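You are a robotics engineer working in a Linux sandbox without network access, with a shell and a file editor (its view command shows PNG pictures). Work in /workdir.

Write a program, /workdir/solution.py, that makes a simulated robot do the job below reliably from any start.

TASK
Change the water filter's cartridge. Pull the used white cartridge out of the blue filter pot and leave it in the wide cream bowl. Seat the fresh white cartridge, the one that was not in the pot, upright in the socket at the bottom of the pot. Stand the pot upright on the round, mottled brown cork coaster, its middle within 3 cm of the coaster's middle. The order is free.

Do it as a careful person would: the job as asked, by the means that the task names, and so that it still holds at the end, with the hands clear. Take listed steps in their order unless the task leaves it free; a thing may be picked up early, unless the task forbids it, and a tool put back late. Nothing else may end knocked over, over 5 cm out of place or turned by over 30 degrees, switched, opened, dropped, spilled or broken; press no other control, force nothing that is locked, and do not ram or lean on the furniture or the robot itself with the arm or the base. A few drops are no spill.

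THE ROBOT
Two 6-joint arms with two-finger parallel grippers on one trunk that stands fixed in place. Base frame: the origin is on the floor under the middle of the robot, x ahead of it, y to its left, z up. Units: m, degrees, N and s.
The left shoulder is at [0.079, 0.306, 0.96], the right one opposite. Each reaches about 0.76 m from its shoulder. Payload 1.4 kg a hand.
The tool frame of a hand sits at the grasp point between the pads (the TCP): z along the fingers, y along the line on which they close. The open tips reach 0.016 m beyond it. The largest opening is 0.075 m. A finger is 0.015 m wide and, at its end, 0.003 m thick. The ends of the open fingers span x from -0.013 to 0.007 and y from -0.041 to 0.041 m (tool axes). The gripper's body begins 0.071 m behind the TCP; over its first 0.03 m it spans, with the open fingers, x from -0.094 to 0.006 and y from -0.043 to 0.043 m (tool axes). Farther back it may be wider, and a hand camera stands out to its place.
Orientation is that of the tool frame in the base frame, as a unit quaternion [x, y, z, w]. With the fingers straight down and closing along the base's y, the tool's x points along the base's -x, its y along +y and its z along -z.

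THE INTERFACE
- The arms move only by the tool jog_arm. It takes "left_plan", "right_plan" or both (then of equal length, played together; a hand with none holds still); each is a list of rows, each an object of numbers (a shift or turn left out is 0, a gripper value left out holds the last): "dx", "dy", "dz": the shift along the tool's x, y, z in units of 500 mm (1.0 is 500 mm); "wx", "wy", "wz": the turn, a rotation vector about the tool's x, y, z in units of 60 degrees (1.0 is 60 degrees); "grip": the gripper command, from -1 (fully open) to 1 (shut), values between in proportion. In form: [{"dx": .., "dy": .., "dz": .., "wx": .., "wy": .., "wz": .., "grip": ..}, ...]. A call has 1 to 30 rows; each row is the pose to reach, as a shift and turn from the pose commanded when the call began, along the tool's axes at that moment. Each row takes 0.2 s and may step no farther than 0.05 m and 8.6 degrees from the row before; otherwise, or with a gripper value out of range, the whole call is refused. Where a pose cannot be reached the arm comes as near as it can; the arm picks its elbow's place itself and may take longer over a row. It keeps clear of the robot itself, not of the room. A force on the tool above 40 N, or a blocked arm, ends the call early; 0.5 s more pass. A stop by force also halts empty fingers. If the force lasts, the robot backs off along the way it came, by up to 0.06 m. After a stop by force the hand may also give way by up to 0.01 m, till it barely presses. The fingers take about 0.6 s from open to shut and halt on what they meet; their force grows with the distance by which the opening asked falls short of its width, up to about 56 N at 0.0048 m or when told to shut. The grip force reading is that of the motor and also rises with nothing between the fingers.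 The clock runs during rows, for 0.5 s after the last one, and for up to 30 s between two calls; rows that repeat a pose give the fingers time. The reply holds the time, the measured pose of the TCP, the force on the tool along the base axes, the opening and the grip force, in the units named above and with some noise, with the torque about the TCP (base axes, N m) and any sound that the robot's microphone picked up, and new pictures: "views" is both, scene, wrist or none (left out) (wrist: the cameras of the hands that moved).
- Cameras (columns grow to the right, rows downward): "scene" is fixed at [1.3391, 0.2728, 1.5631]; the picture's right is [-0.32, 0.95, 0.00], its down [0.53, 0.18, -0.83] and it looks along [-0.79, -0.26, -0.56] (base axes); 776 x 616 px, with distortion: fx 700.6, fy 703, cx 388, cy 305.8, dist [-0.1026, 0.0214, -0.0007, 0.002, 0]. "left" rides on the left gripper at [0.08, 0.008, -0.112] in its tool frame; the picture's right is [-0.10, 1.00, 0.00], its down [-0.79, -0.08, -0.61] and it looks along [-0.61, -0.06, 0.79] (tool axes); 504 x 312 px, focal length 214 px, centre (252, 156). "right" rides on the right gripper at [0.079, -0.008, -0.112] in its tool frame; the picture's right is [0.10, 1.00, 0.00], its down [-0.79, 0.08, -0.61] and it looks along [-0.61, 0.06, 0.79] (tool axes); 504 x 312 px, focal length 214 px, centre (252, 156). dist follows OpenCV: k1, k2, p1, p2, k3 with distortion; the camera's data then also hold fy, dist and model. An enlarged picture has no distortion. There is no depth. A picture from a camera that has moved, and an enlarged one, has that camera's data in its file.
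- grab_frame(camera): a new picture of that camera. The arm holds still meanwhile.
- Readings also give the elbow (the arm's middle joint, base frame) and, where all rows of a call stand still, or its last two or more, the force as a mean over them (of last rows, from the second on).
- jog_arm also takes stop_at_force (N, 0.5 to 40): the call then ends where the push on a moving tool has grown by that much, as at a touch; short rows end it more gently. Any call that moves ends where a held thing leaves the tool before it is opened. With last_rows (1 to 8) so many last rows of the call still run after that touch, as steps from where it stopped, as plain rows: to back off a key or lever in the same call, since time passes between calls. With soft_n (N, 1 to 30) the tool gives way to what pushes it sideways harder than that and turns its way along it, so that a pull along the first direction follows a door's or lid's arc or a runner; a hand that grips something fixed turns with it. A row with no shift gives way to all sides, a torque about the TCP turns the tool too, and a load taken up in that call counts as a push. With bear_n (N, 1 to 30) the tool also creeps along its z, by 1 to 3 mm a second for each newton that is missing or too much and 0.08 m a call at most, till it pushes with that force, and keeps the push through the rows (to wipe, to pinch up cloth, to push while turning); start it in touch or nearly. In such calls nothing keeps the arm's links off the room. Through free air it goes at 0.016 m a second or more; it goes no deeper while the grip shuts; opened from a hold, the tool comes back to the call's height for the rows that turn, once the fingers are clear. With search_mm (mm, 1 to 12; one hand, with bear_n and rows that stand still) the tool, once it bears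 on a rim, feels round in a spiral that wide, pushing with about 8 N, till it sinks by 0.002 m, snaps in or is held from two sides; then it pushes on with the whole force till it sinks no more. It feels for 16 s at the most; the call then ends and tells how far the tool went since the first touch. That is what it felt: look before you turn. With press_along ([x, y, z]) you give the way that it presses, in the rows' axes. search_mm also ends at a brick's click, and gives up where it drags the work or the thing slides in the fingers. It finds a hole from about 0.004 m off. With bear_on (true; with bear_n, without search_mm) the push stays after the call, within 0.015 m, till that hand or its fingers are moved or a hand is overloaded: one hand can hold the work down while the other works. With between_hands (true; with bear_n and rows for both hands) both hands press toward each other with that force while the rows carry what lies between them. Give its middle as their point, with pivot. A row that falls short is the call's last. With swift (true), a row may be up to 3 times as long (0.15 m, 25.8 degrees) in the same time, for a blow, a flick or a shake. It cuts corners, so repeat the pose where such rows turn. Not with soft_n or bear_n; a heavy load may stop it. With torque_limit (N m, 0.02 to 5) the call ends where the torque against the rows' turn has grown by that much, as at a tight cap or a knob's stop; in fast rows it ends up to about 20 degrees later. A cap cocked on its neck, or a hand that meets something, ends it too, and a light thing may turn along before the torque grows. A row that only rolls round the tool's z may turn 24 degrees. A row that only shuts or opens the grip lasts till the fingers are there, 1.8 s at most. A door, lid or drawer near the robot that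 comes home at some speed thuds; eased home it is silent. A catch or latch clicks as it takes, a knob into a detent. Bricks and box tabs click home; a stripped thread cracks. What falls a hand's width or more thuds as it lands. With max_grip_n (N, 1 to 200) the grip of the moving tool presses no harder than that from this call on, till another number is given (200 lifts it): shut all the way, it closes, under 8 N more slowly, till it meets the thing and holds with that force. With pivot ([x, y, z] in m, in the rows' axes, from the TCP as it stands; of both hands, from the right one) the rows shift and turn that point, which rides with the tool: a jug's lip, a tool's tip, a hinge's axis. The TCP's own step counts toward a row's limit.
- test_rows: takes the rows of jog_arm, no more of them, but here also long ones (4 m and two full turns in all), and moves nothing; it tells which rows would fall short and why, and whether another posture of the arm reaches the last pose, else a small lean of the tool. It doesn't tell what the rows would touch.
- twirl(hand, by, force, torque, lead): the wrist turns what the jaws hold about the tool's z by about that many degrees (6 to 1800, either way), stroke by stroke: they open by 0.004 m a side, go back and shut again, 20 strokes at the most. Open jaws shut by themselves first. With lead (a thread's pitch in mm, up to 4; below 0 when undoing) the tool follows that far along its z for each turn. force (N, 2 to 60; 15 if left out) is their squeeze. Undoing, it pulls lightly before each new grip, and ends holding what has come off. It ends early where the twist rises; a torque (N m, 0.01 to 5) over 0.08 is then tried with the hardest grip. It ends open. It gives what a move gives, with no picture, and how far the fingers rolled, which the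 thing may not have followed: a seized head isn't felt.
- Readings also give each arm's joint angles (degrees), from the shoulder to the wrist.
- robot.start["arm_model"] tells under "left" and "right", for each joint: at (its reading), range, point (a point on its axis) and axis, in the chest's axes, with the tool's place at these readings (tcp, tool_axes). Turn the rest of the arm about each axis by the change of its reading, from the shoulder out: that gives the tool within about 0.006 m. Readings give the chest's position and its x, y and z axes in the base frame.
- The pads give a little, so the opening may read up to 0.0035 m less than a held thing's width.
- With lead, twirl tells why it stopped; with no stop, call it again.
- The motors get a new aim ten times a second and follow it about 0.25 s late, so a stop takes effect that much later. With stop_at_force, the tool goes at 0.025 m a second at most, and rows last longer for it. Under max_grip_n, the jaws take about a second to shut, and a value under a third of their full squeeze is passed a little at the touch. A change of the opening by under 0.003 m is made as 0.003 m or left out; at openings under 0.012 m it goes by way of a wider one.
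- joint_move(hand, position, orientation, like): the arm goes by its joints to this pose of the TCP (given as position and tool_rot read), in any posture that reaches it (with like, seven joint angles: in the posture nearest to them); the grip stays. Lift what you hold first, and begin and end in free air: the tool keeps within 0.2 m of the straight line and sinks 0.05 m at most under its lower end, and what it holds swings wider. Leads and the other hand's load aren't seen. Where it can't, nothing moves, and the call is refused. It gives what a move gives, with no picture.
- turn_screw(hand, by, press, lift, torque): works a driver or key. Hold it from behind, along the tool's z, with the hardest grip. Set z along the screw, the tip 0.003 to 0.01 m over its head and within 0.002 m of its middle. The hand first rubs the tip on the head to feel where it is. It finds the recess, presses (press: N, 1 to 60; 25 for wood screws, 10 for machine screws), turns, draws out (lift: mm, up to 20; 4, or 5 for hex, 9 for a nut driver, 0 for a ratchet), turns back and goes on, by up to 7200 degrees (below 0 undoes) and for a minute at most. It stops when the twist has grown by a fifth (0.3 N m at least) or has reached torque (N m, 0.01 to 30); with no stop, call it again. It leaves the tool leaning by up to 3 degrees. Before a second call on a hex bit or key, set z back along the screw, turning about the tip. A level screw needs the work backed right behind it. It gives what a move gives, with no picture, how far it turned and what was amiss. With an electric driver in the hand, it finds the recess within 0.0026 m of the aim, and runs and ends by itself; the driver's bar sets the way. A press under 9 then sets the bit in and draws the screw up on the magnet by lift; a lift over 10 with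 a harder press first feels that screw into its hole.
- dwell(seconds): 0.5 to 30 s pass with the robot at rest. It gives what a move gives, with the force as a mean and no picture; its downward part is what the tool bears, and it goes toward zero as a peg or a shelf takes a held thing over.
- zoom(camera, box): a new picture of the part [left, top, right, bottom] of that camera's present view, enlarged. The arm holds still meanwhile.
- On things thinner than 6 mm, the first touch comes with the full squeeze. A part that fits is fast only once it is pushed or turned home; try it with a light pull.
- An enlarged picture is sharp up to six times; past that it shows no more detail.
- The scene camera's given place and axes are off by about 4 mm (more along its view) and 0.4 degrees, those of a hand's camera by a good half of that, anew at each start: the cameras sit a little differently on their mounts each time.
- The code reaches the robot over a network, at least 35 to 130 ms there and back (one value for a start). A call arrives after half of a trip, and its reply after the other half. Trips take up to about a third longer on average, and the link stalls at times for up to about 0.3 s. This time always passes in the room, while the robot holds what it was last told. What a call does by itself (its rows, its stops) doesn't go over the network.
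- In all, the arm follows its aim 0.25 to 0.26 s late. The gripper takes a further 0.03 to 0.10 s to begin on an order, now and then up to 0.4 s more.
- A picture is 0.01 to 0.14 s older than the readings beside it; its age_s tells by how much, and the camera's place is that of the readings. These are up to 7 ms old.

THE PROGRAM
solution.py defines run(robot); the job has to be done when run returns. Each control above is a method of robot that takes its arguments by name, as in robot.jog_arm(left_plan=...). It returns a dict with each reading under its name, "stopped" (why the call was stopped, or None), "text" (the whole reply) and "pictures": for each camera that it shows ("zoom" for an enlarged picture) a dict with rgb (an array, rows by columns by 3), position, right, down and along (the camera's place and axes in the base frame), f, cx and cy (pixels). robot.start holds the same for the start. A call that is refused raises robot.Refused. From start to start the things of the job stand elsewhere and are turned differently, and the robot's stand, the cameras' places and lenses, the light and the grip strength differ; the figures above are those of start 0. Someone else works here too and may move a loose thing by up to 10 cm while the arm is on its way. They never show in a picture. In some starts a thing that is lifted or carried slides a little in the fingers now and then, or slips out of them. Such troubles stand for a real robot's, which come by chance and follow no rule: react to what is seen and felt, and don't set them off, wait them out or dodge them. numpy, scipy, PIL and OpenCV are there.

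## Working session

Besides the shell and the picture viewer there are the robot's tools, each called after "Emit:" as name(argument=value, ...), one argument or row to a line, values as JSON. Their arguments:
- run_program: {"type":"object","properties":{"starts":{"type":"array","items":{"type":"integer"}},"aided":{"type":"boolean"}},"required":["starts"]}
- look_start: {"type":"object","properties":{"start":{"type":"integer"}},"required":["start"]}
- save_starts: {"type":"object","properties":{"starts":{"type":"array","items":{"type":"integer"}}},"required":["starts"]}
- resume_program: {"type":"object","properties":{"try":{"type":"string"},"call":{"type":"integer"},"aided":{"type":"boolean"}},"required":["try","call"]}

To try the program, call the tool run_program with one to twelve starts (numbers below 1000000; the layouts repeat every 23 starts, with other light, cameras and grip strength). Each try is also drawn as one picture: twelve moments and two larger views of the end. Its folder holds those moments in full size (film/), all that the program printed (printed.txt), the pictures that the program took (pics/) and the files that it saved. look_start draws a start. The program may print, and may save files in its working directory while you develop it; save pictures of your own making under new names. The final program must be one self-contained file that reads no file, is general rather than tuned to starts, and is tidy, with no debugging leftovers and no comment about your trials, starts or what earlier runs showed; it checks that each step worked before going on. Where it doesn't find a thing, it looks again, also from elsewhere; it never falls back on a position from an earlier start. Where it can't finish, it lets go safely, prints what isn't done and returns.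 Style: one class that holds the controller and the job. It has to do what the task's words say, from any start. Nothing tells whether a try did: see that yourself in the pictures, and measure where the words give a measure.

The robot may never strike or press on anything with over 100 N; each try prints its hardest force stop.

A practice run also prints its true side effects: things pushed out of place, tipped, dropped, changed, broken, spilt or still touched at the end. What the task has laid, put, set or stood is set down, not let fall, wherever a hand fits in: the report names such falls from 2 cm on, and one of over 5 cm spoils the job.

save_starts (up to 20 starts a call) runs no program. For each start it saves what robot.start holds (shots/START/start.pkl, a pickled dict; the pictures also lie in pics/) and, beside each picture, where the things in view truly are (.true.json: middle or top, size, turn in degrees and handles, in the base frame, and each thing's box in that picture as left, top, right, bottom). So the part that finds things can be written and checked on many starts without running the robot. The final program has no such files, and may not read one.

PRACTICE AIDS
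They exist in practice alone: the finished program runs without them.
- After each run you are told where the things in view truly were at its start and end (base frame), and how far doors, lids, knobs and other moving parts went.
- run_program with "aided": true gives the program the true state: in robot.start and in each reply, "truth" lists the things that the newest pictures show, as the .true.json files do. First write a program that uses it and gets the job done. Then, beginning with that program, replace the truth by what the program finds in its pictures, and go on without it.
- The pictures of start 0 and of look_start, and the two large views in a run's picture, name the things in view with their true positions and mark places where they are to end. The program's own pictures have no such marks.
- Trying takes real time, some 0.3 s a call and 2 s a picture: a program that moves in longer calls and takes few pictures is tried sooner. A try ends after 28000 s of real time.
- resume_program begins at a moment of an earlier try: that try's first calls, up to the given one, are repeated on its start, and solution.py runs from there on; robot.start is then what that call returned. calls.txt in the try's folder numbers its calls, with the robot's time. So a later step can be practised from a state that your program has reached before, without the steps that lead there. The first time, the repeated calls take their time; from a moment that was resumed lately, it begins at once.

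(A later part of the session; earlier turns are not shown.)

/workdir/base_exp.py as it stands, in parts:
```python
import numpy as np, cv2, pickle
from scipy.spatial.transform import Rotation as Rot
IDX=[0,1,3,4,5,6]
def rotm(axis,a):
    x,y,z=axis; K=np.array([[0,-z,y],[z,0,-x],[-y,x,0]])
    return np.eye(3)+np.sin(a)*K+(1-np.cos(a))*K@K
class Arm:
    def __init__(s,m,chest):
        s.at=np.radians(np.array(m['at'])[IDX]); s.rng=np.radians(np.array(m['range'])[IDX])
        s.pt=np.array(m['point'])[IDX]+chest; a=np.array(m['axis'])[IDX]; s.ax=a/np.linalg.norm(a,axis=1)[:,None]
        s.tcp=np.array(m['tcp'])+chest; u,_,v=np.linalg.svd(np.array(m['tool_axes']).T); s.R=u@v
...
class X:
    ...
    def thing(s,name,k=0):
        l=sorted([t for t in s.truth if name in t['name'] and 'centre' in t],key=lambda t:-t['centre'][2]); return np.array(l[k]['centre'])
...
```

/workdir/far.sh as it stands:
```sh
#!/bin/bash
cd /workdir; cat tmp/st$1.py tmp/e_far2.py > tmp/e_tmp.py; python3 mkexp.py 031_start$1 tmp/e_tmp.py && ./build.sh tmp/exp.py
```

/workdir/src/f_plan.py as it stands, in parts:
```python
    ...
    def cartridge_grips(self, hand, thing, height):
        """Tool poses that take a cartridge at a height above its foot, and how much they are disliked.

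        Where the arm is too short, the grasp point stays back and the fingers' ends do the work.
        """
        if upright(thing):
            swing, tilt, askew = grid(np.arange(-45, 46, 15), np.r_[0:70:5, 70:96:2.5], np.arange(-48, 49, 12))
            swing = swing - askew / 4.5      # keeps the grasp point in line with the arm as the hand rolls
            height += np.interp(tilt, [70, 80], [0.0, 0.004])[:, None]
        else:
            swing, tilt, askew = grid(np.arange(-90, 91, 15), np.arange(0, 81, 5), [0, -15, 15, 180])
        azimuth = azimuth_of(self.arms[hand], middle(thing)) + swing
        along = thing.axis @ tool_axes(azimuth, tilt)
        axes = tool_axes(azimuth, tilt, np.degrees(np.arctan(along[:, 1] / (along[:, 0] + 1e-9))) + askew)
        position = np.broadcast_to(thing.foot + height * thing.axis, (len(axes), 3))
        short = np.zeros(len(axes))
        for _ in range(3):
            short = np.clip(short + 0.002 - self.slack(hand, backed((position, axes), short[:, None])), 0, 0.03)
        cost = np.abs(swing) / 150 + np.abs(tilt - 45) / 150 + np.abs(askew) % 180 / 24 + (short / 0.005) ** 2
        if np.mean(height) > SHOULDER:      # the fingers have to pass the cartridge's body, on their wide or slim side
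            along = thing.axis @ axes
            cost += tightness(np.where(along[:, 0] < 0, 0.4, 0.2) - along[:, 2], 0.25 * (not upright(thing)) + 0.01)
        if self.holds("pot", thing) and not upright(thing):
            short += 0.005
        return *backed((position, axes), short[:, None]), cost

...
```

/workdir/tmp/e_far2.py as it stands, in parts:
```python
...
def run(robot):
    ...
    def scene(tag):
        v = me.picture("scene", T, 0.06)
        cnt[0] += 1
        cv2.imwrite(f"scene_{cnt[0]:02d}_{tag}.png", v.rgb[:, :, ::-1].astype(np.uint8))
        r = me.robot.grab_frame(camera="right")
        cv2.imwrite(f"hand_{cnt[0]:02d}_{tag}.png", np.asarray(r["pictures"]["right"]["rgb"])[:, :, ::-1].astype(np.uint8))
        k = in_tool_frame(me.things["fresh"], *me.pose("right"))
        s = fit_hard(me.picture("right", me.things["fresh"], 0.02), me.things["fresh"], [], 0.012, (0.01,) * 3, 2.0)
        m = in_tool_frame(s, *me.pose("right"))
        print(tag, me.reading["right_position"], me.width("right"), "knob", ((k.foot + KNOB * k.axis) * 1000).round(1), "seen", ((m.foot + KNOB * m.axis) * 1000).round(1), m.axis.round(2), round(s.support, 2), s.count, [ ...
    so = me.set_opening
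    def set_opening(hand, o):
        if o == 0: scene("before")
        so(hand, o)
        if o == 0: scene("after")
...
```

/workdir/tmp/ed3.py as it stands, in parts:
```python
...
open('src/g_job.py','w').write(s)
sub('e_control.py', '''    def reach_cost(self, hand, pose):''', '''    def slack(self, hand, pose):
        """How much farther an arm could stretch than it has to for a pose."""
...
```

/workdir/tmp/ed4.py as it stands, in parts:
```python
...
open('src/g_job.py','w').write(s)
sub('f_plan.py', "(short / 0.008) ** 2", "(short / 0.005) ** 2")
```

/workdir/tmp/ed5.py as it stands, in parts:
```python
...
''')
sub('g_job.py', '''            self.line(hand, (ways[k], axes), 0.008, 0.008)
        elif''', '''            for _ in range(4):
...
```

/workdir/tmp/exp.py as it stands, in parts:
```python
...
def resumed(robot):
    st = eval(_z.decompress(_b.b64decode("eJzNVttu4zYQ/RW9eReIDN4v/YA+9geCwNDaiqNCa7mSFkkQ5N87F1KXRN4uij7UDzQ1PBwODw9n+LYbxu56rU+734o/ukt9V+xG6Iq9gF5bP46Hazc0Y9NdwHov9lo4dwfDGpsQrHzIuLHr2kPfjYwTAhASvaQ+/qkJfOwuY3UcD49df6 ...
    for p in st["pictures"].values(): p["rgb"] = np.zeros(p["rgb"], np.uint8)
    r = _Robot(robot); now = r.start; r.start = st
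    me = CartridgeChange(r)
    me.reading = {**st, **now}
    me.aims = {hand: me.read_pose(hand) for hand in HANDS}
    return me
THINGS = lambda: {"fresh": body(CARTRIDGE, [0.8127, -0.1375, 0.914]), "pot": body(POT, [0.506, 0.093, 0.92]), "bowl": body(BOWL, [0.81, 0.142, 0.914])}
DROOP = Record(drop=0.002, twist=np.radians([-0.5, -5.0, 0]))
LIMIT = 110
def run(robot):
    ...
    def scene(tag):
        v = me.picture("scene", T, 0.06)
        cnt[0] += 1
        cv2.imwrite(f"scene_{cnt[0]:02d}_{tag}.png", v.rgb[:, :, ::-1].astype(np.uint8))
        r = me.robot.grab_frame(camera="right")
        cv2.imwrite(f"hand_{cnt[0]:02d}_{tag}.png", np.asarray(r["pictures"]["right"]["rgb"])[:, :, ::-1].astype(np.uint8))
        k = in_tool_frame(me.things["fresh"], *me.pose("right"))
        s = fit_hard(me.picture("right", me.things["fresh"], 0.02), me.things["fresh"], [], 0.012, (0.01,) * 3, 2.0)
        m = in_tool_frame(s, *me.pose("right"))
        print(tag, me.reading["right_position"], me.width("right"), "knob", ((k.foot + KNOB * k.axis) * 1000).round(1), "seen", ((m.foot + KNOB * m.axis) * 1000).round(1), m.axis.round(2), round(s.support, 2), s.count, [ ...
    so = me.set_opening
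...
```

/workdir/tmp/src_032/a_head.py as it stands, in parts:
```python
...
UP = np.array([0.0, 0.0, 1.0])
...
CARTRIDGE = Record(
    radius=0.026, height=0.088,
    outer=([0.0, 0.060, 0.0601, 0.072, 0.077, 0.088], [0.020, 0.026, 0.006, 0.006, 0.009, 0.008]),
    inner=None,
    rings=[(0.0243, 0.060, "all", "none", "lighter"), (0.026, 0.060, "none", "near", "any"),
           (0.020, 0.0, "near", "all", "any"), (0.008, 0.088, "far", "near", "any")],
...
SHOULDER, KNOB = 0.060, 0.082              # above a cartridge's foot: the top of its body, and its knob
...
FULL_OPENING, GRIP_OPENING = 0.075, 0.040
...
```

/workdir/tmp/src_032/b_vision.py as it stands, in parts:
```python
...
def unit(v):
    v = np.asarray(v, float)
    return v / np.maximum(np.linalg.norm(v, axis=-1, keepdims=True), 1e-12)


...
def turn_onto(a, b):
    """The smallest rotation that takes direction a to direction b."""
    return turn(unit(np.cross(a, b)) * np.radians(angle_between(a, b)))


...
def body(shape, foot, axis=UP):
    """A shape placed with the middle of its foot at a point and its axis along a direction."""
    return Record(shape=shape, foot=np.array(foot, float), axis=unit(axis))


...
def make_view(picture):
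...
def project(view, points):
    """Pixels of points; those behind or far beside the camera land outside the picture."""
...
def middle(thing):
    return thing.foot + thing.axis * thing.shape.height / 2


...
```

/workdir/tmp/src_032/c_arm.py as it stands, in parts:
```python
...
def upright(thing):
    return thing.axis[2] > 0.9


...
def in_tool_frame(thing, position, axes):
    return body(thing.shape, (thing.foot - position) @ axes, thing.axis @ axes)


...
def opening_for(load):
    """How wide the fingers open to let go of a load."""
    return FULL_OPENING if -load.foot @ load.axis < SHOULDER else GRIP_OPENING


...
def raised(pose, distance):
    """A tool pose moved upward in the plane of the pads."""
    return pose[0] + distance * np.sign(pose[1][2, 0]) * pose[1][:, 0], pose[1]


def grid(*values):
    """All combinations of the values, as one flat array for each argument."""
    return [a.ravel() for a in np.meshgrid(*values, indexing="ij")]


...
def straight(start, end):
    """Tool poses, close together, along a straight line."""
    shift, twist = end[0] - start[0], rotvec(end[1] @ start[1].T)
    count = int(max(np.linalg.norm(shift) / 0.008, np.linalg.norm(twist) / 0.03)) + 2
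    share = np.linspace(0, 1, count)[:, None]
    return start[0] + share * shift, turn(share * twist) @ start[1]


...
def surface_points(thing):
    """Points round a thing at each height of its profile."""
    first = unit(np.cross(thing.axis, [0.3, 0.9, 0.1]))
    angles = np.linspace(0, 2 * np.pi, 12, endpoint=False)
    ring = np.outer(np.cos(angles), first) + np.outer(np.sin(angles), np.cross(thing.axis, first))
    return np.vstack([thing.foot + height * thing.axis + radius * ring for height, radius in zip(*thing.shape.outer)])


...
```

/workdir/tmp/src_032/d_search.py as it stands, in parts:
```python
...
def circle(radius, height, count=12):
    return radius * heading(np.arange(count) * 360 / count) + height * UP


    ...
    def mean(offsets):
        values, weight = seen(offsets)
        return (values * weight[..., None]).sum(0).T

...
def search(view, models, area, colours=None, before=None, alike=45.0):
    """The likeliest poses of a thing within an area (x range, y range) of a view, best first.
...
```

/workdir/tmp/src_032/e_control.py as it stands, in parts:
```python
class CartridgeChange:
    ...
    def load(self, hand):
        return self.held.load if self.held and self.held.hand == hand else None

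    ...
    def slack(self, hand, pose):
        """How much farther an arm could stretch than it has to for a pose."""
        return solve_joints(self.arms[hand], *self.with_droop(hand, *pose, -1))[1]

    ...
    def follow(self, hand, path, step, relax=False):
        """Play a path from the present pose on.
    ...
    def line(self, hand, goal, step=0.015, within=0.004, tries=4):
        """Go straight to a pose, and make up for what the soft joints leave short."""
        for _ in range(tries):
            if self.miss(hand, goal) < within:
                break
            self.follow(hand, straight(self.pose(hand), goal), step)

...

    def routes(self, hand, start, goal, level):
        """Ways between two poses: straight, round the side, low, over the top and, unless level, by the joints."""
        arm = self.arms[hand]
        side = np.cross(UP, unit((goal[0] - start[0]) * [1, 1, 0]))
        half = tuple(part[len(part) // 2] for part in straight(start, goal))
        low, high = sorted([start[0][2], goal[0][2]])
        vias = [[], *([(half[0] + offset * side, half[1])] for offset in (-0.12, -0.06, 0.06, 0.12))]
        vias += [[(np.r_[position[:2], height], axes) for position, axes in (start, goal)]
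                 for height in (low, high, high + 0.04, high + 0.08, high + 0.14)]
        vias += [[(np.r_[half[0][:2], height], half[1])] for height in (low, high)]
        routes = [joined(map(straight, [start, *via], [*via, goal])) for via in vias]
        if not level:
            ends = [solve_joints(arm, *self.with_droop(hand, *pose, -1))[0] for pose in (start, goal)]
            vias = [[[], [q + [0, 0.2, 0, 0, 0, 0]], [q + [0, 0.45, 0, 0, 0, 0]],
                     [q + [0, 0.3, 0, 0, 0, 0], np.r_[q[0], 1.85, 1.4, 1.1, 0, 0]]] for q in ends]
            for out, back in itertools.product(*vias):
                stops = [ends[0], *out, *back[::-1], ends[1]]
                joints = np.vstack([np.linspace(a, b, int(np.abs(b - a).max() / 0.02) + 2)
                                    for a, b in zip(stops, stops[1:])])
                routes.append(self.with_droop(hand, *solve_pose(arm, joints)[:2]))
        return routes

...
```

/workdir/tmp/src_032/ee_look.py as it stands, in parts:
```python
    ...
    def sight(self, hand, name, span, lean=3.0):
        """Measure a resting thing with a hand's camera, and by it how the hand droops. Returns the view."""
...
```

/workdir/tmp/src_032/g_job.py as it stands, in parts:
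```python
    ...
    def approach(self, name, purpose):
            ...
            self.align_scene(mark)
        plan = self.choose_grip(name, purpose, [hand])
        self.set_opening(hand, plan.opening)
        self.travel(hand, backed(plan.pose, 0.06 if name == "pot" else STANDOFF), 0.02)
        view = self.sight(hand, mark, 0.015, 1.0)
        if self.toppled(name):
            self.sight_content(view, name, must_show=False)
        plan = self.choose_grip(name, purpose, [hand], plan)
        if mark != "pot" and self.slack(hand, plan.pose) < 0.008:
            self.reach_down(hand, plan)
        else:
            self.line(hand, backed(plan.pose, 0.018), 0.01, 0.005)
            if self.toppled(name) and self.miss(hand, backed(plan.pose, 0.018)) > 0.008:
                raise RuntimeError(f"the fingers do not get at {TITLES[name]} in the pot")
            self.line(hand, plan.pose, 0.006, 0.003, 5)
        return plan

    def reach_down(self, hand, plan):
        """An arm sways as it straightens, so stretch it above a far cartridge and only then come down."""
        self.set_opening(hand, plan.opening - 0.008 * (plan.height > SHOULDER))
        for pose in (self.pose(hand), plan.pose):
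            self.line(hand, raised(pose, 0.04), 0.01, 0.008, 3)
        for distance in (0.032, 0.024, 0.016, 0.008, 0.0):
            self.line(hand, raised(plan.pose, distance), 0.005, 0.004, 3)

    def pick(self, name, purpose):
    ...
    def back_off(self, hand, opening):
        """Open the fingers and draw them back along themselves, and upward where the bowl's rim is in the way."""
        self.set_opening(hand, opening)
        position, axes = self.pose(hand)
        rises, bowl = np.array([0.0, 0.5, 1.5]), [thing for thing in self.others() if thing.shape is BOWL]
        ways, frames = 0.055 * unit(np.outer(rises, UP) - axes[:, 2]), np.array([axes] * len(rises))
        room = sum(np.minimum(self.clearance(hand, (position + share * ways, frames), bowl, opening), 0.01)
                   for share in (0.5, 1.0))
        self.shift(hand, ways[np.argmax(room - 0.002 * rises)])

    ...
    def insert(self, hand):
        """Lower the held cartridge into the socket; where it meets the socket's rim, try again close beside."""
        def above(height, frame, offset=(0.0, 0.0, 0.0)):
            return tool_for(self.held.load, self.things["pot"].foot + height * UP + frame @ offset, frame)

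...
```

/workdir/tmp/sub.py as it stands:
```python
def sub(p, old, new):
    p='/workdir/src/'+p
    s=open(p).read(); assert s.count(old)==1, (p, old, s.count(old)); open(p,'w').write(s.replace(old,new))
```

```bash
cd /workdir; ls runs/033_start38/film; cat runs/033_start38/pics/147_zoom.json; python3 - <<'EOF'
import sys, json, pickle, numpy as np, cv2
exec(''.join(open(f'src/{f}').read() for f in ('a_head.py','b_vision.py','c_arm.py')))
j = json.load(open('runs/033_start38/pics/147_zoom.json'))
im = cv2.imread('runs/033_start38/pics/147_zoom.png'); j['rgb'] = im[:, :, ::-1]
v = make_view(j)
im = cv2.resize(im, None, fx=1.5, fy=1.5, interpolation=cv2.INTER_CUBIC)
def dot(p, c, r=3):
    for u in np.atleast_2d(project(v, p)): cv2.circle(im, tuple(int(x) for x in (u+.5)*1.5), r, c, -1)
dot(surface_points(body(CARTRIDGE, [0.808, -0.14, 0.914])), (0,255,255), 2)
st, calls = pickle.load(open('runs/031_start38/calls.pkl','rb'))
R = Rotation.from_quat(calls[119][2]['right_tool_rot']).as_matrix(); print(R.round(3))
p = np.array([0.8159, -0.14, 0.9838])
for s in (-1, 1):
    dot(p + np.array([[x, s*0.016, 0.016] for x in (-0.013, -0.003, 0.007)]) @ R.T, (0,0,255))
dot(p, (255,0,0))
cv2.imwrite('tmp/m.png', im)
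EOF
```

```text
00_0s.png
01_15s.png
02_28s.png
03_44s.png
04_56s.png
05_75s.png
06_88s.png
07_110s.png
08_123s.png
09_150s.png
10_169s.png
11_189s.png
{"position": [0.4126, -0.6472, 1.7392], "right": [0.9686, -0.2488, 0.0], "down": [-0.1614, -0.6283, -0.7611], "along": [0.1893, 0.7372, -0.6486], "f": 2897.3, "cx": -404.8, "cy": -339.0, "age_s": 0.051}[[ 0.298 -0.244  0.923]
 [-0.662  0.643  0.384]
 [-0.687 -0.726  0.031]]
```

View /workdir/tmp/m.png

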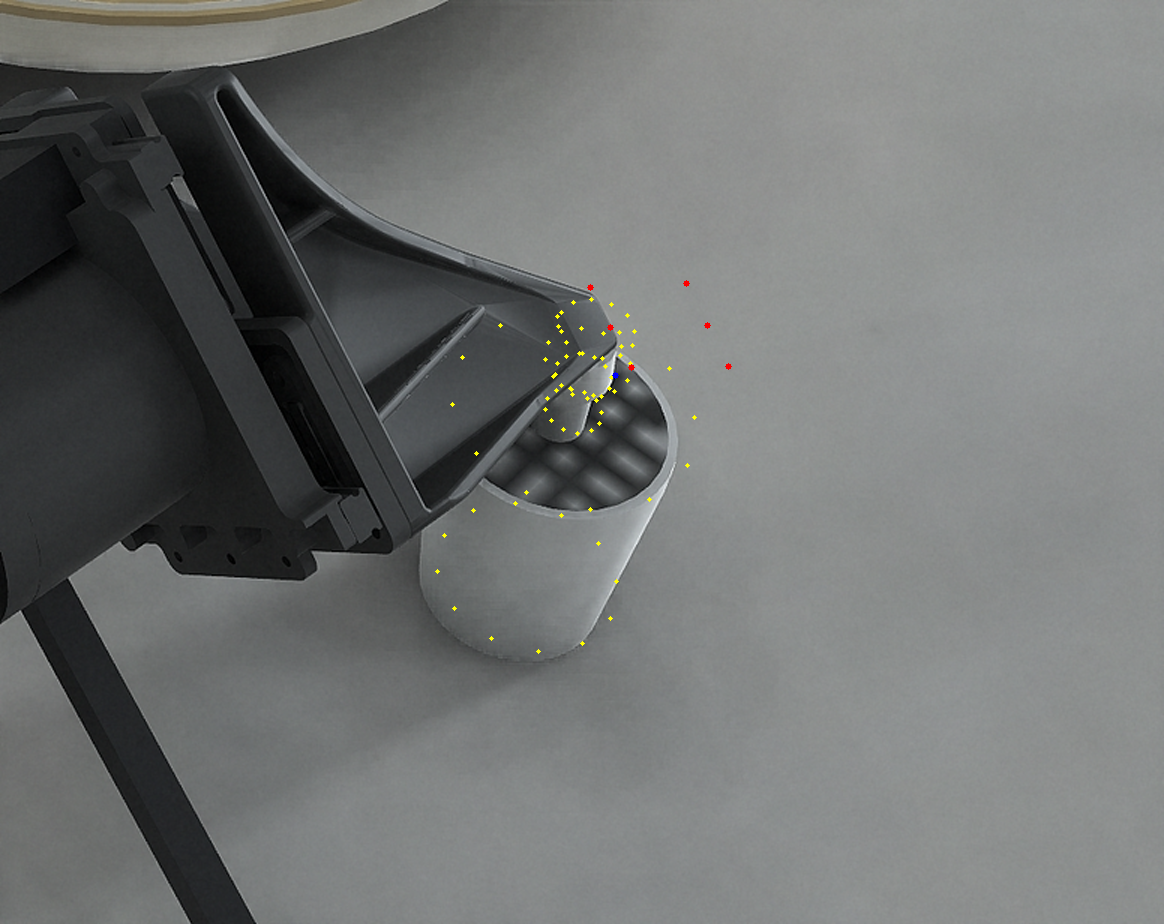

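```bash
cd /workdir; python3 - <<'EOF'
import sys, json, pickle, numpy as np, cv2, glob
exec(''.join(open(f'src/{f}').read() for f in ('a_head.py','b_vision.py','c_arm.py')))
st, calls = pickle.load(open('runs/031_start38/calls.pkl','rb'))
v = make_view(st['pictures']['scene'])
print(sorted(glob.glob('runs/031_start38/film/*')))
print([ (i+1, c[2]['t'], c[2]['right_position']) for i,c in enumerate(calls) if c[0]=='jog_arm' and c[2]['right_position'][0]>0.81][:60:3])
print(cv2.imread('runs/031_start38/film/00_0s.png').shape, v.size)
EOF
```

```text
['runs/031_start38/film/00_0s.png', 'runs/031_start38/film/01_15s.png', 'runs/031_start38/film/02_50s.png', 'runs/031_start38/film/03_83s.png', 'runs/031_start38/film/04_123s.png', 'runs/031_start38/film/05_167s.png', 'runs/031_start38/film/06_253s.png', 'runs/031_start38/film/07_327s.png', 'runs/031_start38/film/08_416s.png', 'runs/031_start38/film/09_469s.png', 'runs/031_start38/film/10_529s.png', 'runs/031_start38/film/11_580s.png']
[(113, 171.2, [0.8105, -0.1215, 1.0035]), (116, 178.5, [0.8147, -0.1267, 0.9933]), (119, 185.3, [0.8161, -0.1325, 0.9872]), (122, 190.6, [0.8188, -0.1374, 0.9907]), (144, 234.9, [0.8162, -0.1377, 0.9872]), (147, 241.9, [0.8195, -0.1419, 0.9778]), (168, 282.1, [0.8127, -0.1315, 0.9917]), (171, 289.2, [0.8144, -0.1381, 0.9984]), (174, 295.9, [0.8187, -0.1476, 0.9765]), (177, 301.3, [0.8194, -0.1489, 0.9864]), (198, 343.3, [0.8174, -0.1429, 0.9879]), (201, 349.2, [0.8209, -0.149, 0.9856]), (223, 392.7, [0.8157, -0.1372, 0.9791]), (226, 400.2, [0.8168, -0.1423, 0.9965]), (229, 406.0, [0.819, -0.1474, 0.9836]), (251, 448.4, [0.8148, -0.1374, 0.9972]), (254, 455.1, [0.8195, -0.149, 0.9791]), (257, 460.2, [0.8186, -0.1485, 0.996]), (278, 503.8, [0.8114, -0.1317, 0.996]), (281, 510.1, [0.8143, -0.1372,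 0.9988])]
(400, 640, 3) [776 616]
```

```bash
cd /workdir; cat > tmp/rad.py <<'EOF'
import sys, re, pickle, numpy as np
exec(''.join(open(f'src/{f}').read() for f in ('a_head.py','b_vision.py','c_arm.py')))
def rows(run):
    st, calls = pickle.load(open(f'runs/{run}/calls.pkl','rb'))
    last = 0; out = []; hand = None
    for l in open(f'runs/{run}/log.txt'):
        m = re.match(r"\s*#(\d+) ", l)
        if m: last = int(m[1])
        m = re.search(r"> sight (\w+) (\w+)", l)
        if m: hand, name = m[1], m[2]
        m = re.search(r"< sight view drop=(\S+) twist=\[(.*?)\] thing=<\[(.*?)\] \[(.*?)\]", l)
        if m:
            r = calls[last-1][2]; foot = np.array(m[3].split(), float)
            tr = [np.array(t['centre']) for t in r['truth'] if t['name'] == ('water filter pot' if name=='pot' else 'filter cartridge') and 'centre' in t]
            if not tr: continue
            t = min(tr, key=lambda t: np.linalg.norm(t[:2]-foot[:2]))
            p = np.array(r[hand+'_position']); o = unit((p - [0.06, 0.3 if hand=='left' else -0.3, 0])*[1,1,0])
            e = (t - foot)*[1,1,0]
            out.append((hand, name, r[hand+'_joint angles'], np.linalg.norm((p - [0.06, 0.3 if hand=='left' else -0.3, 0])[:2]), p[2], e@o*1000, e@np.cross(UP,o)*1000, -float(m[1]), np.array(m[2].split(), float), r, foot))
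    return st, out
if __name__ == '__main__':
  for run in sys.argv[1:]:
    print(run)
    for h,n,q,d,z,er,el,ez,tw,_,_ in rows(run)[1][:22]:
        if h=='right': print(f"{n:5s} {str([round(x) for x in np.delete(q,2)]):32s} d={d:.3f} z={z:.3f} err rad={er:5.1f} left={el:5.1f} up={ez:5.1f} tw={tw[:2].round(1)}")
EOF
python3 tmp/rad.py 031_start38 031_start61 031_start27 031_start36
```

```text
031_start38
pot   [15, 20, 65, 55, 90, 0]          d=0.470 z=1.080 err rad= -5.2 left=  1.5 up=  7.2 tw=[-1.7 -3.2]
pot   [15, 8, 92, 28, 88, 0]           d=0.469 z=1.051 err rad= -7.4 left=  3.6 up=  7.8 tw=[-1.7 -3.4]
fresh [9, 33, 52, 39, 77, -53]         d=0.591 z=1.105 err rad= -9.8 left= -5.9 up=  4.6 tw=[-0.5 -5.4]
fresh [12, 59, 61, -29, 78, -47]       d=0.732 z=0.994 err rad=-13.6 left= -0.8 up= 14.1 tw=[-0.8 -3.7]
fresh [10, 42, 40, 39, 78, -53]        d=0.626 z=1.098 err rad=-10.5 left= -4.9 up=  9.8 tw=[-1.2 -4.4]
fresh [11, 61, 60, -31, 78, -46]       d=0.735 z=0.987 err rad=-13.6 left= -0.4 up= 14.0 tw=[-0.9 -3.6]
fresh [9, 39, 48, 32, 78, -52]         d=0.626 z=1.099 err rad=-11.5 left= -5.2 up= 11.2 tw=[-1.4 -4.2]
fresh [10, 59, 60, -28, 78, -46]       d=0.732 z=0.989 err rad=-12.9 left= -0.8 up= 14.2 tw=[-0.9 -3.5]
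fresh [9, 39, 45, 45, 79, -54]         d=0.598 z=1.077 err rad=-12.0 left= -6.4 up= 15.0 tw=[-1.7 -3.2]
fresh [11, 60, 60, -30, 78, -46]       d=0.734 z=0.986 err rad=-13.3 left= -0.4 up= 14.4 tw=[-1.1 -3.2]
fresh [8, 39, 45, 44, 78, -54]         d=0.598 z=1.077 err rad=-11.4 left= -5.8 up= 11.5 tw=[-1.9 -3.9]
fresh [11, 60, 60, -28, 78, -46]       d=0.732 z=0.988 err rad=-13.6 left= -1.1 up= 14.5 tw=[-1.1 -3.4]
fresh [9, 46, 46, 27, 78, -52]         d=0.656 z=1.059 err rad=-13.6 left= -5.2 up= 13.4 tw=[-1.5 -3.6]
fresh [11, 60, 60, -29, 78, -46]       d=0.734 z=0.985 err rad=-13.9 left= -0.4 up= 14.2 tw=[-1.  -3.3]
fresh [8, 30, 57, 31, 77, -52]         d=0.597 z=1.117 err rad=-12.4 left= -5.9 up= 11.3 tw=[-1.4 -4.3]
fresh [11, 59, 60, -28, 78, -46]       d=0.732 z=0.987 err rad=-14.1 left= -0.8 up= 14.1 tw=[-0.9 -3.6]
fresh [8, 31, 56, 32, 77, -52]         d=0.599 z=1.116 err rad=-12.3 left= -6.4 up= 11.8 tw=[-1.4 -4.3]
fresh [11, 59, 61, -28, 78, -46]       d=0.731 z=0.989 err rad=-13.3 left= -1.5 up= 14.1 tw=[-0.9 -3.5]
031_start61
pot   [15, 19, 66, 55, 90, 0]          d=0.468 z=1.081 err rad= -3.6 left=  2.3 up= 11.2 tw=[-1.5 -3.5]
pot   [15, 8, 93, 28, 88, 0]           d=0.466 z=1.048 err rad= -7.6 left=  4.1 up= 11.8 tw=[-1.  -4.3]
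fresh [9, 33, 52, 39, 78, -53]         d=0.589 z=1.102 err rad=-10.7 left= -3.1 up=  7.1 tw=[ 0.  -5.6]
fresh [11, 59, 60, -28, 78, -47]       d=0.732 z=0.993 err rad=-16.7 left=  1.8 up= 15.7 tw=[-0.3 -4. ]
fresh [8, 33, 50, 38, 77, -53]         d=0.595 z=1.117 err rad=-11.7 left= -4.5 up= 10.5 tw=[-0.3 -5. ]
fresh [10, 59, 60, -26, 78, -47]       d=0.731 z=0.991 err rad=-16.0 left=  0.9 up= 15.9 tw=[-0.4 -3.9]
fresh [9, 43, 40, 40, 78, -54]         d=0.628 z=1.089 err rad=-11.2 left= -2.0 up=  8.2 tw=[-0.2 -5.2]
fresh [10, 58, 60, -25, 78, -47]       d=0.730 z=0.993 err rad=-15.7 left=  1.2 up= 15.8 tw=[-0.4 -3.9]
fresh [8, 33, 52, 38, 77, -53]         d=0.594 z=1.116 err rad=-11.8 left= -4.5 up=  9.6 tw=[-0.3 -5.1]
fresh [10, 58, 60, -26, 78, -47]       d=0.730 z=0.990 err rad=-16.4 left=  1.1 up= 15.9 tw=[-0.5 -3.9]
fresh [8, 43, 41, 39, 77, -53]         d=0.627 z=1.089 err rad=-11.8 left= -3.1 up= 10.4 tw=[-0.4 -4.9]
fresh [10, 59, 60, -26, 78, -48]       d=0.731 z=0.993 err rad=-16.2 left=  1.2 up= 15.8 tw=[-0.4 -3.8]
fresh [8, 33, 50, 38, 77, -53]         d=0.594 z=1.117 err rad=-12.5 left= -4.6 up= 10.9 tw=[-0.4 -4.9]
fresh [10, 59, 60, -26, 78, -47]       d=0.731 z=0.991 err rad=-16.6 left=  1.3 up= 15.7 tw=[-0.5 -3.9]
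fresh [9, 42, 42, 39, 78, -54]         d=0.626 z=1.088 err rad=-12.0 left= -2.4 up=  5.8 tw=[-0.  -6.1]
fresh [10, 58, 60, -23, 78, -48]       d=0.729 z=0.994 err rad=-16.4 left=  1.3 up= 15.4 tw=[-0.4 -4.1]
fresh [8, 34, 49, 39, 78, -53]         d=0.595 z=1.118 err rad=-12.3 left= -4.0 up=  9.4 tw=[-0.3 -5.2]
fresh [10, 58, 60, -26, 78, -48]       d=0.731 z=0.994 err rad=-16.7 left=  1.2 up= 15.8 tw=[-0.5 -3.9]
031_start27
pot   [24, 29, 44, 52, 109, 14]        d=0.534 z=1.146 err rad= -2.2 left= -0.2 up=  2.0 tw=[-2.8  0.4]
pot   [22, 32, 59, 34, 70, -11]        d=0.574 z=1.064 err rad=  3.1 left=  0.1 up= -0.3 tw=[-2.3 -1.1]
fresh [22, 45, 44, 21, 78, -50]        d=0.671 z=1.096 err rad= -1.8 left= -1.6 up=  3.5 tw=[-3.3 -1.3]
fresh [23, 56, 65, -31, 78, -45]       d=0.723 z=0.999 err rad= -0.5 left= -1.7 up=  2.9 tw=[-3.5 -0.9]
031_start36
fresh [12, 31, 51, 46, 90, 0]          d=0.553 z=1.095 err rad= -6.6 left= -4.7 up= -8.8 tw=[-0.7  1.6]
fresh [12, 36, 58, 34, 89, 0]          d=0.587 z=1.035 err rad= -4.9 left= -1.8 up=-11.0 tw=[-0.8  1.3]
```

```bash
cd /workdir; n=268; sed -n "$n,$((n+34))p" runs/031_start27/log.txt | grep "#\|sight view\|choose_grip {\|!" | sed 's/^ *//; s/jog_arm //; s/cpu=.*//; s/  */ /g' | cut -c1-150; grep -h "< approach" runs/031_*/log.txt runs/027_*/log.txt runs/026_*/log.txt 2>/dev/null | python3 -c "
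import sys,re,numpy as np
for l in sys.stdin:
    m=re.search(r'cost=(\S+), hand=(\w+), pose=\(\[(.*?)\] z=\[(.*?)\]\), height=(\S+),',l)
    p=np.array(m[3].split(),float); z=np.array(m[4].split(),float); s=np.array([0.06,0.3 if m[2]=='left' else -0.3,0.96])
    d=np.linalg.norm((p-s)[:2])
    if d>0.66 and d<0.77: print(m[1],m[2],p,round(d,3),'tilt',round(np.degrees(np.arccos(-z[2]))),m[5])
" | sort -k7 | head -40
```

```text
< choose_grip {cost=2.7568, hand=right, pose=([0.7555 0.0111 1. ] z=[0.8213 0.5705 0. ]), height=0.0820, opening=0.0400} 
#95 right n=3 t=131.1 p=[0.3034, -0.4161, 1.1278] F=[-1.5, 2.4, -2.1] w=0.0402 g=0.0 
#96 right n=21 t=136.1 p=[0.6791, -0.0424, 1.0961] F=[-9.0, -3.6, -4.1] w=0.0402 g=0.1 
< sight view drop=-3.5 twist=[-3.3043 -1.3317 0. ] thing=<[0.755 0.0122 0.914 ] [0. 0. 1.]> 
< choose_grip {cost=2.7430, hand=right, pose=([0.755 0.0122 1. ] z=[0.8204 0.5717 0. ]), height=0.0820, opening=0.0400} 
#98 right n=9 t=138.8 p=[0.7223, -0.0122, 1.0062] F=[-1.6, -1.6, 1.4] w=0.0402 g=0.1 
#99 right n=2 t=139.8 p=[0.7222, -0.011, 0.9991] F=[-0.3, -1.4, 1.9] w=0.0402 g=0.1 
< sight view drop=-2.9 twist=[-3.4504 -0.9386 0. ] thing=<[0.7538 0.0118 0.914 ] [0. 0. 1.]> 
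< choose_grip {cost=2.6857, hand=right, pose=([0.7538 0.0118 1. ] z=[ 0.8203 0.5719 -0. ]), height=0.0820, opening=0.0400} 
#101 right n=6 t=141.9 p=[0.7382, 0.0008, 0.9955] F=[-7.5, -3.6, 0.6] w=0.0402 g=0.0 
#102 right n=14 t=145.4 p=[0.7551, 0.0119, 0.9986] F=[-7.5, -4.4, -0.3] w=0.0402 g=0.2 
#103 right n=3 t=146.8 p=[0.7551, 0.0137, 1.0072] F=[-4.6, -1.9, 1.0] w=0.0 g=42.0 
#104 right n=3 t=148.2 p=[0.7552, 0.0141, 1.0059] F=[1.2, 0.3, 1.7] w=0.04 g=0.1 
#105 right n=10 t=150.8 p=[0.7095, -0.0129, 0.9795] F=[5.9, 3.9, -0.5] w=0.04 g=0.1 
! pick: RuntimeError('the fingers shut to 0.000 m, not on the fresh cartridge')
! carry: RuntimeError('the fingers shut to 0.000 m, not on the fresh cartridge')
! relay: RuntimeError('the fingers shut to 0.000 m, not on the fresh cartridge')
! seat_fresh: RuntimeError('the fingers shut to 0.000 m, not on the fresh cartridge')
#106 right n=3 t=152.2 p=[0.7092, -0.0128, 0.9788] F=[4.8, 2.3, -2.2] w=0.045 g=0.1 
#107 right n=8 t=154.5 p=[0.6704, -0.0421, 1.0017] F=[8.1, 3.3, -1.9] w=0.045 g=0.0 
11.2039 right [ 0.8139 -0.1472  1.    ] 0.769 tilt 90 0.0820
11.3655 right [ 0.8134 -0.1451  1.    ] 0.769 tilt 90 0.0820
7.5292 left [ 0.559  -0.1349  1.01  ] 0.662 tilt 65 0.0770
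1.5202 right [ 0.7832 -0.2286  0.9421] 0.727 tilt 70 0.0820
2.2658 right [ 0.8052 -0.3192  0.9428] 0.745 tilt 70 0.0820
2.6857 right [0.7538 0.0118 1.    ] 0.761 tilt 90 0.0820
3.1495 right [0.7574 0.0074 1.    ] 0.762 tilt 85 0.0820
0.2923 right [ 0.7156 -0.0674  0.997 ] 0.696 tilt 73 0.0820
0.4752 right [ 0.7248 -0.009   0.998 ] 0.726 tilt 75 0.0820
1.2205 right [ 0.7345 -0.0026  0.999 ] 0.737 tilt 78 0.0820
1.0776 left [0.6846 0.0339 0.9421] 0.679 tilt 55 0.0820
```

```bash
cd /workdir; python3 - <<'EOF'
import sys; sys.path.insert(0,'tmp')
from sub import sub
sub('c_arm.py', '''    """How wide the fingers open to let go of a load."""
    return FULL_OPENING if -load.foot @ load.axis < SHOULDER else GRIP_OPENING
''', '''    """How wide the fingers open round a load; less round a knob held askew, or one would dip onto the body."""
    return FULL_OPENING if -load.foot @ load.axis < SHOULDER else GRIP_OPENING - 0.01 * (abs(load.axis[1]) > 0.35)
''')
sub('c_arm.py', '''def grid(*values):''', '''def levelly(pose):
    """Whether the fingers are about level."""
    return pose[1][2, 2] > -0.2


def grid(*values):''')
sub('f_plan.py', '''            height += np.interp(tilt, [70, 80], [0.0, 0.004])[:, None]
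''', '')
sub('f_plan.py', '''        position = np.broadcast_to(thing.foot + height * thing.axis, (len(axes), 3))
''', '''        lift = np.interp(tilt, [70, 80], [0.0, 0.004]) * np.maximum(axes[:, 2, 0], -0.25) * upright(thing)
        position = thing.foot + np.outer(height + lift, thing.axis)      # level pads are wider away from the camera
''')
sub('f_plan.py', '''        if np.mean(height) > SHOULDER:''', '''        if height > SHOULDER:''')
sub('e_control.py', '''    def routes(self, hand, start, goal, level):''', '''    def swivel(self, hand, point, within=0.002):
        """Swing an arm about its shoulder, without bending it, till the fingers point at a point."""
        base = self.arms[hand].base
        for _ in range(6):
            position, axes = self.pose(hand)
            aside = axes[:, :2] @ axes[:, :2].T @ (point - position)
            if np.linalg.norm(aside) < within:
                break
            swing = turn_onto(position - base, position + aside - base)
            self.follow(hand, straight((position, axes), (base + swing @ (position - base), swing @ axes)), 0.005)

    def routes(self, hand, start, goal, level):''')
sub('g_job.py', '''        if mark != "pot" and self.slack(hand, plan.pose) < 0.008:
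            self.reach_down(hand, plan)
''', '''        if mark != "pot" and (self.slack(hand, plan.pose) < 0.008 or levelly(plan.pose)):
            self.reach_down(hand, name, plan)
''')
sub('g_job.py', '''    def reach_down(self, hand, plan):
        """An arm sways as it straightens, so stretch it above a far cartridge and only then come down."""
        self.set_opening(hand, plan.opening - 0.008 * (plan.height > SHOULDER))
        for pose in (self.pose(hand), plan.pose):
            self.line(hand, raised(pose, 0.04), 0.01, 0.008, 3)
        for distance in (0.032, 0.024, 0.016, 0.008, 0.0):
            self.line(hand, raised(plan.pose, distance), 0.005, 0.004, 3)
''', '''    def reach_down(self, hand, name, plan):
        """An arm sways as it straightens, so stretch it above a far cartridge and then swing it down as it is."""
        offset = plan.pose[0] - middle(self.things[name])
        plan.opening = opening_for(in_tool_frame(self.things[name], *plan.pose))
        self.set_opening(hand, plan.opening)
        for pose in (self.pose(hand), plan.pose):
            self.line(hand, raised(pose, 0.04), 0.01, 0.008, 3)
        for distance, within in ((0.03, 0.004), (0.02, 0.003), (0.008, 0.003), (0.0, 0.002)):
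            if distance in (0.02, 0.0) and upright(self.things[name]):
                self.sight(hand, name, 0.012, 1.0)
            self.swivel(hand, raised((middle(self.things[name]) + offset, plan.pose[1]), distance)[0], within)
''')
sub('g_job.py', '''        """Open the fingers and draw them back along themselves, and upward where the bowl's rim is in the way."""
        self.set_opening(hand, opening)
''', '''        """Open the fingers and draw them back; they rise if they are level or the bowl's rim is in the way."""
        self.set_opening(hand, opening)
        if levelly(self.pose(hand)):
            self.swivel(hand, raised(self.pose(hand), 0.03)[0], 0.008)
''')
EOF
sed -i 's/ if "cartridge" in t\["name"\]\]\[-1:\]/ if t["name"] == "filter cartridge"][-1:]/' tmp/e_far2.py; ./far.sh 38
```

```text
1939 solution.py
```

Emit:
resume_program(
  try="031_start38",
  call=101,
  aided=true,
)

```text
start 38: the program ran to its end; ended at 208 s after 36 calls; force stops 0; side effects: none; picture: runs/034_start38/film.png
truly, at the start (base frame, m): filter cartridge middle [0.531, -0.1, 0.978], turned -90.0 degrees; stoneware fruit bowl middle [0.807, 0.139, 0.948], turned -12.0 degrees; filter cartridge middle [0.808, -0.14, 0.958], turned 119.0 degrees; water filter pot middle [0.531, -0.1, 0.976], turned -90.0 degrees; cork coaster middle [0.502, 0.089, 0.917], turned -86.0 degrees
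truly, at the end (base frame, m): filter cartridge middle [0.764, 0.153, 0.964], turned -42.0 degrees; stoneware fruit bowl middle [0.807, 0.139, 0.948], turned -12.0 degrees; filter cartridge middle [0.815, -0.136, 0.958], turned 117.0 degrees; water filter pot middle [0.502, 0.094, 0.982], turned -67.0 degrees; island top drawer middle [0.883, -0.064, 0.783], slid to 0.0 (shut 0.0, open 0.44)
truly, parts that move: island top drawer slides from 0 (shut) to 440 (open) mm: 0 at the start, 0 to 0 on the way, 0 at the end
before [0.8134, -0.1459, 0.979] 0.0303 knob [-3.3 -2.9 16.9] seen [-3.3 -3.  17.3] [-0.67 -0.74 -0.  ] 0.88 112 [([0.808, -0.14, 0.958], 0)]
after [0.8141, -0.1458, 0.984] 0.0 knob [ 0.1  1.  16.2] seen [ 0.7  0.3 22.4] [-0.67 -0.74  0.03] 0.84 126 [([0.815, -0.138, 0.958], 1)]
^^^^^^^^^^^^^^^^^^^^^^^^^^^^^^^^^^^^^^^^^
  File "solution.py", line 1850, in g
    r = f(self, *a, **k)
  File "solution.py", line 1520, in pick
    raise RuntimeError(f"the fingers shut to {width:.3f} m, not on {TITLES[name]}")
RuntimeError: the fingers shut to 0.000 m, not on the fresh cartridge
```

```bash
cd /workdir; cat > tmp/show.sh <<'EOF'
#!/bin/bash
cd /workdir; python3 - $1 <<'E2'
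import cv2, glob, sys, numpy as np
r = sys.argv[1]
a = [cv2.resize(cv2.imread(f)[60:280, 130:400], (405, 330), interpolation=cv2.INTER_CUBIC) for f in sorted(glob.glob(f'runs/{r}/hand_*'))]
b = [cv2.resize(cv2.imread(f), (405, 405)) for f in sorted(glob.glob(f'runs/{r}/scene_*'))]
cv2.imwrite('tmp/m.png', np.vstack([np.hstack(a), np.hstack(b)]))
E2
grep "#\|sight view\|choose_grip {" runs/$1/log.txt | sed 's/^ *//; s/jog_arm //; s/cpu=.*//; s/  */ /g' | cut -c1-150
EOF
chmod +x tmp/show.sh; tmp/show.sh 034_start38; python3 -c "
import pickle
" 
```

```text
< choose_grip {cost=3.9152, hand=right, pose=([ 0.8096 -0.1388 0.995 ] z=[0.9216 0.3882 0. ]), height=0.0820, opening=0.0400} 
#1 right n=18 t=146.0 p=[0.6387, -0.207, 1.1101] F=[-5.8, -2.4, -3.5] w=0.0402 g=0.0 
< sight view drop=-1.1 twist=[-0.3716 -6.2045 0. ] thing=<[ 0.8174 -0.1328 0.914 ] [0. 0. 1.]> 
< choose_grip {cost=5.8788, hand=right, pose=([ 0.8114 -0.1354 0.9947] z=[0.9189 0.3921 0.0436]), height=0.0820, opening=0.0400} 
#3 right n=13 t=149.8 p=[0.769, -0.151, 0.996] F=[-7.9, -1.6, 0.3] w=0.0402 g=0.2 
< sight view drop=-13.8 twist=[-0.7535 -4.0902 0. ] thing=<[ 0.8213 -0.1364 0.914 ] [0. 0. 1.]> 
< choose_grip {cost=5.2306, hand=right, pose=([ 0.8166 -0.1384 0.9948] z=[0.9211 0.3869 0.0436]), height=0.0820, opening=0.0400} 
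#5 right n=3 t=151.7 p=[0.7691, -0.1508, 0.9957] F=[-6.3, -2.0, 0.2] w=0.0303 g=0.0 
#6 right n=8 t=153.9 p=[0.7601, -0.1224, 1.0036] F=[0.3, -1.1, -2.2] w=0.0303 g=0.0 
#7 right n=3 t=155.2 p=[0.759, -0.1233, 1.0217] F=[0.7, 0.3, -2.1] w=0.0303 g=0.0 
#8 right n=16 t=159.0 p=[0.8018, -0.112, 1.0323] F=[5.2, 1.1, 0.7] w=0.0303 g=0.1 
#9 right n=11 t=161.8 p=[0.8039, -0.1111, 1.0115] F=[-1.1, -0.3, 1.5] w=0.0303 g=0.1 
#10 right n=11 t=164.6 p=[0.805, -0.115, 0.9965] F=[-7.8, -2.4, -0.5] w=0.0303 g=0.1 
#11 right n=8 t=166.8 p=[0.8064, -0.1164, 0.9932] F=[-2.2, -0.2, 0.1] w=0.0303 g=0.1 
#12 right n=8 t=169.0 p=[0.8057, -0.1182, 0.994] F=[-9.1, -2.2, -1.9] w=0.0303 g=0.1 
#13 right n=8 t=171.2 p=[0.8071, -0.119, 0.9996] F=[4.8, 1.9, -0.2] w=0.0303 g=0.0 
< sight view drop=-12.3 twist=[-0.5766 -3.636 0. ] thing=<[ 0.8286 -0.1405 0.914 ] [0. 0. 1.]> 
#15 right n=11 t=174.2 p=[0.8087, -0.1328, 0.9974] F=[-1.3, 0.4, -1.7] w=0.0303 g=0.1 
#16 right n=11 t=177.1 p=[0.812, -0.141, 0.9984] F=[1.1, 0.4, 1.1] w=0.0303 g=0.0 
#17 right n=11 t=179.9 p=[0.8119, -0.1415, 0.9944] F=[-2.6, -0.8, 1.1] w=0.0303 g=0.0 
#18 right n=8 t=182.1 p=[0.8133, -0.1411, 0.9876] F=[4.2, 0.4, 2.3] w=0.0303 g=0.0 
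< sight view drop=-12.7 twist=[-0.8487 -3.4259 0. ] thing=<[ 0.8291 -0.1396 0.914 ] [0. 0. 1.]> 
#20 right n=8 t=184.8 p=[0.8143, -0.1436, 0.978] F=[-2.7, -0.2, 0.5] w=0.0303 g=0.1 
#21 right n=7 t=186.8 p=[0.8147, -0.144, 0.9781] F=[-1.6, 0.3, 0.0] w=0.0303 g=0.1 
#22 right n=7 t=188.8 p=[0.8149, -0.1453, 0.9783] F=[-1.7, -0.2, -1.0] w=0.0303 g=0.0 
#23 right n=7 t=190.8 p=[0.8154, -0.1458, 0.9788] F=[5.7, 1.6, -2.0] w=0.0303 g=0.1 
#24 right n=7 t=192.8 p=[0.8136, -0.1459, 0.9851] F=[-9.0, -2.6, -1.1] w=0.0303 g=0.0 
#25 right n=7 t=194.9 p=[0.8134, -0.1459, 0.979] F=[-4.7, -0.4, -0.9] w=0.0303 g=0.0 
#29 right n=3 t=196.9 p=[0.8141, -0.1458, 0.984] F=[0.7, 1.1, -0.4] w=0.0 g=40.9 
#33 right n=3 t=198.9 p=[0.8138, -0.1465, 0.9836] F=[-1.9, 0.5, -0.3] w=0.03 g=0.2 
#34 right n=14 t=202.3 p=[0.8094, -0.129, 0.9939] F=[0.9, 0.3, -0.3] w=0.03 g=0.1 
#35 right n=11 t=205.1 p=[0.8078, -0.1245, 0.9984] F=[1.5, 0.2, -0.3] w=0.03 g=0.0 
#36 right n=11 t=207.9 p=[0.7515, -0.1423, 0.9819] F=[-6.8, -1.0, -1.3] w=0.03 g=0.2 
```

View /workdir/tmp/m.png

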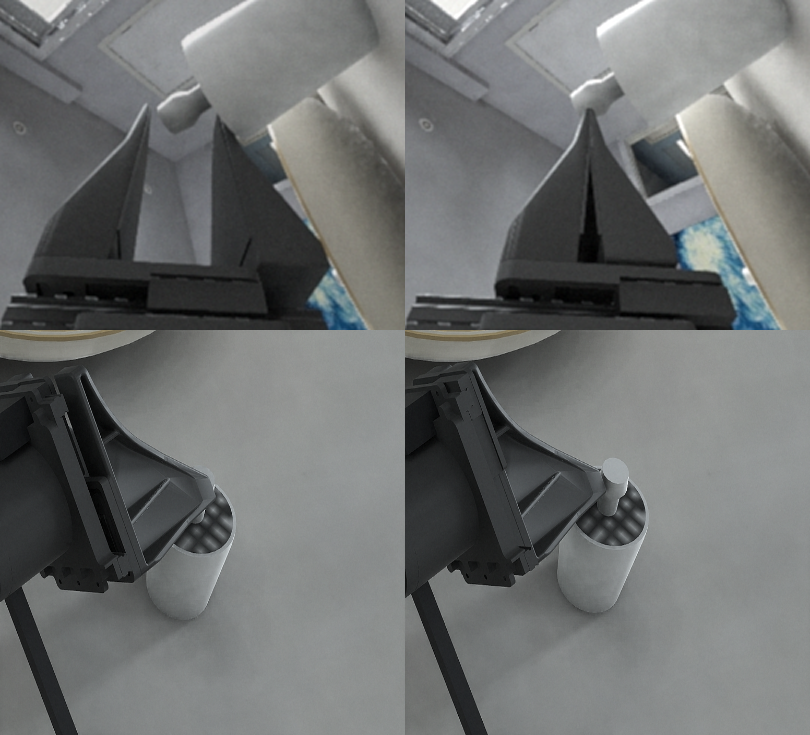

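```bash
cd /workdir; python3 - <<'EOF'
import sys; sys.path.insert(0,'tmp')
from sub import sub
sub('f_plan.py', '''            swing = swing - askew / 4.5      # keeps the grasp point in line with the arm as the hand rolls
''', '''            swing = swing - askew / 4.5      # keeps the grasp point in line with the arm as the hand rolls
            height += (np.interp(tilt, [70, 80], [0.0, 0.004]) * (1 - np.abs(askew) / 48))[:, None]
''')
sub('f_plan.py', '''        lift = np.interp(tilt, [70, 80], [0.0, 0.004]) * np.maximum(axes[:, 2, 0], -0.25) * upright(thing)
        position = thing.foot + np.outer(height + lift, thing.axis)      # level pads are wider away from the camera
''', '''        position = np.broadcast_to(thing.foot + height * thing.axis, (len(axes), 3))
''')
sub('f_plan.py', '''        if height > SHOULDER:''', '''        if np.mean(height) > SHOULDER:''')
sub('g_job.py', '''        offset = plan.pose[0] - middle(self.things[name])
        plan.opening = opening_for(in_tool_frame(self.things[name], *plan.pose))
        self.set_opening(hand, plan.opening)
        for pose in (self.pose(hand), plan.pose):
            self.line(hand, raised(pose, 0.04), 0.01, 0.008, 3)
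        for distance, within in ((0.03, 0.004), (0.02, 0.003), (0.008, 0.003), (0.0, 0.002)):
            if distance in (0.02, 0.0) and upright(self.things[name]):
                self.sight(hand, name, 0.012, 1.0)
            self.swivel(hand, raised((middle(self.things[name]) + offset, plan.pose[1]), distance)[0], within)
''', '''        def above(distance):
            thing = self.things[name]
            return raised((thing.foot + plan.height * thing.axis, plan.pose[1]), distance)

        plan.opening = opening_for(in_tool_frame(self.things[name], *plan.pose))
        self.set_opening(hand, plan.opening)
        self.line(hand, raised(self.pose(hand), 0.045), 0.01, 0.008, 3)
        for _ in range(2):
            self.line(hand, above(0.045), 0.01, 0.004, 2)
            self.sight(hand, name, 0.012, 1.0)
        for distance, within in ((0.03, 0.004), (0.018, 0.003), (0.008, 0.003), (0.0, 0.002)):
            self.swivel(hand, above(distance)[0], within)
''')
s = open('mkexp.py').read()
s = s.replace("blob =", '''from scipy.spatial.transform import Rotation as R
aims = {h: (np.array(st[h + '_position']), R.from_quat(st[h + '_tool_rot']).as_matrix()) for h in ('left', 'right')}
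for n, k, r in calls[:int(sys.argv[3]) if len(sys.argv) > 3 else 0]:
    for h in aims:
        if n == 'jog_arm' and h + '_plan' in k:
            row = k[h + '_plan'][-1]; p, A = aims[h]
            aims[h] = (p + A @ (0.5 * np.array([row.get(x, 0) for x in ('dx', 'dy', 'dz')])), A @ R.from_rotvec(np.radians(60) * np.array([row.get(x, 0) for x in ('wx', 'wy', 'wz')])).as_matrix())
AIMS = "me.aims = {h: (np.array(p), np.array(A)) for h, (p, A) in %r.items()}" % {h: (p.tolist(), A.tolist()) for h, (p, A) in aims.items()} if len(sys.argv) > 3 else "pass"
blob =''').replace("    return me\n", "    {AIMS}\n    return me\n")
open('mkexp.py', 'w').write(s)
EOF
sed -i 's/tmp\/e_tmp.py \&\&/tmp\/e_tmp.py $2 \&\&/' far.sh; sed -i 's/print(tag, me.reading\["right_position"\],/print(tag, me.reading["right_position"], me.reading["right_joint angles"],/' tmp/e_far2.py; ./far.sh 38 101; grep -n "me.aims = {h:" tmp/exp.py | cut -c1-150; sed -n 1,4p runs/031_start38/log.txt | cut -c1-150; grep -m3 "jog_arm right" runs/031_start38/log.txt | cut -c1-120
```

```text
1943 solution.py
10:    me.aims = {h: (np.array(p), np.array(A)) for h, (p, A) in {'left': ([0.30470310249989524, 0.4142069306699889, 1.1378001898104315], [[-0.6702746
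> recover
> survey
  > locate pot
    fit[1] pot d=[-1.2663 -4.1216  3.5033] lean=0.2 sup=0.85 n=220
  #11 jog_arm right n=7 t=12.2 p=[0.303, -0.2981, 0.9852] F=[-1.5, 0.4, -1.8] w=0.075 g=0.1 
    #12 jog_arm right n=11 t=15.0 p=[0.3045, -0.4135, 1.1298] F=[-0.5, 0.6, -2.7] w=0.075 g=0.0 
        #17 jog_arm right n=3 t=18.8 p=[0.305, -0.4134, 1.1319] F=[0.8, 2.5, -2.8] w=0.0399 g=0.2 
```

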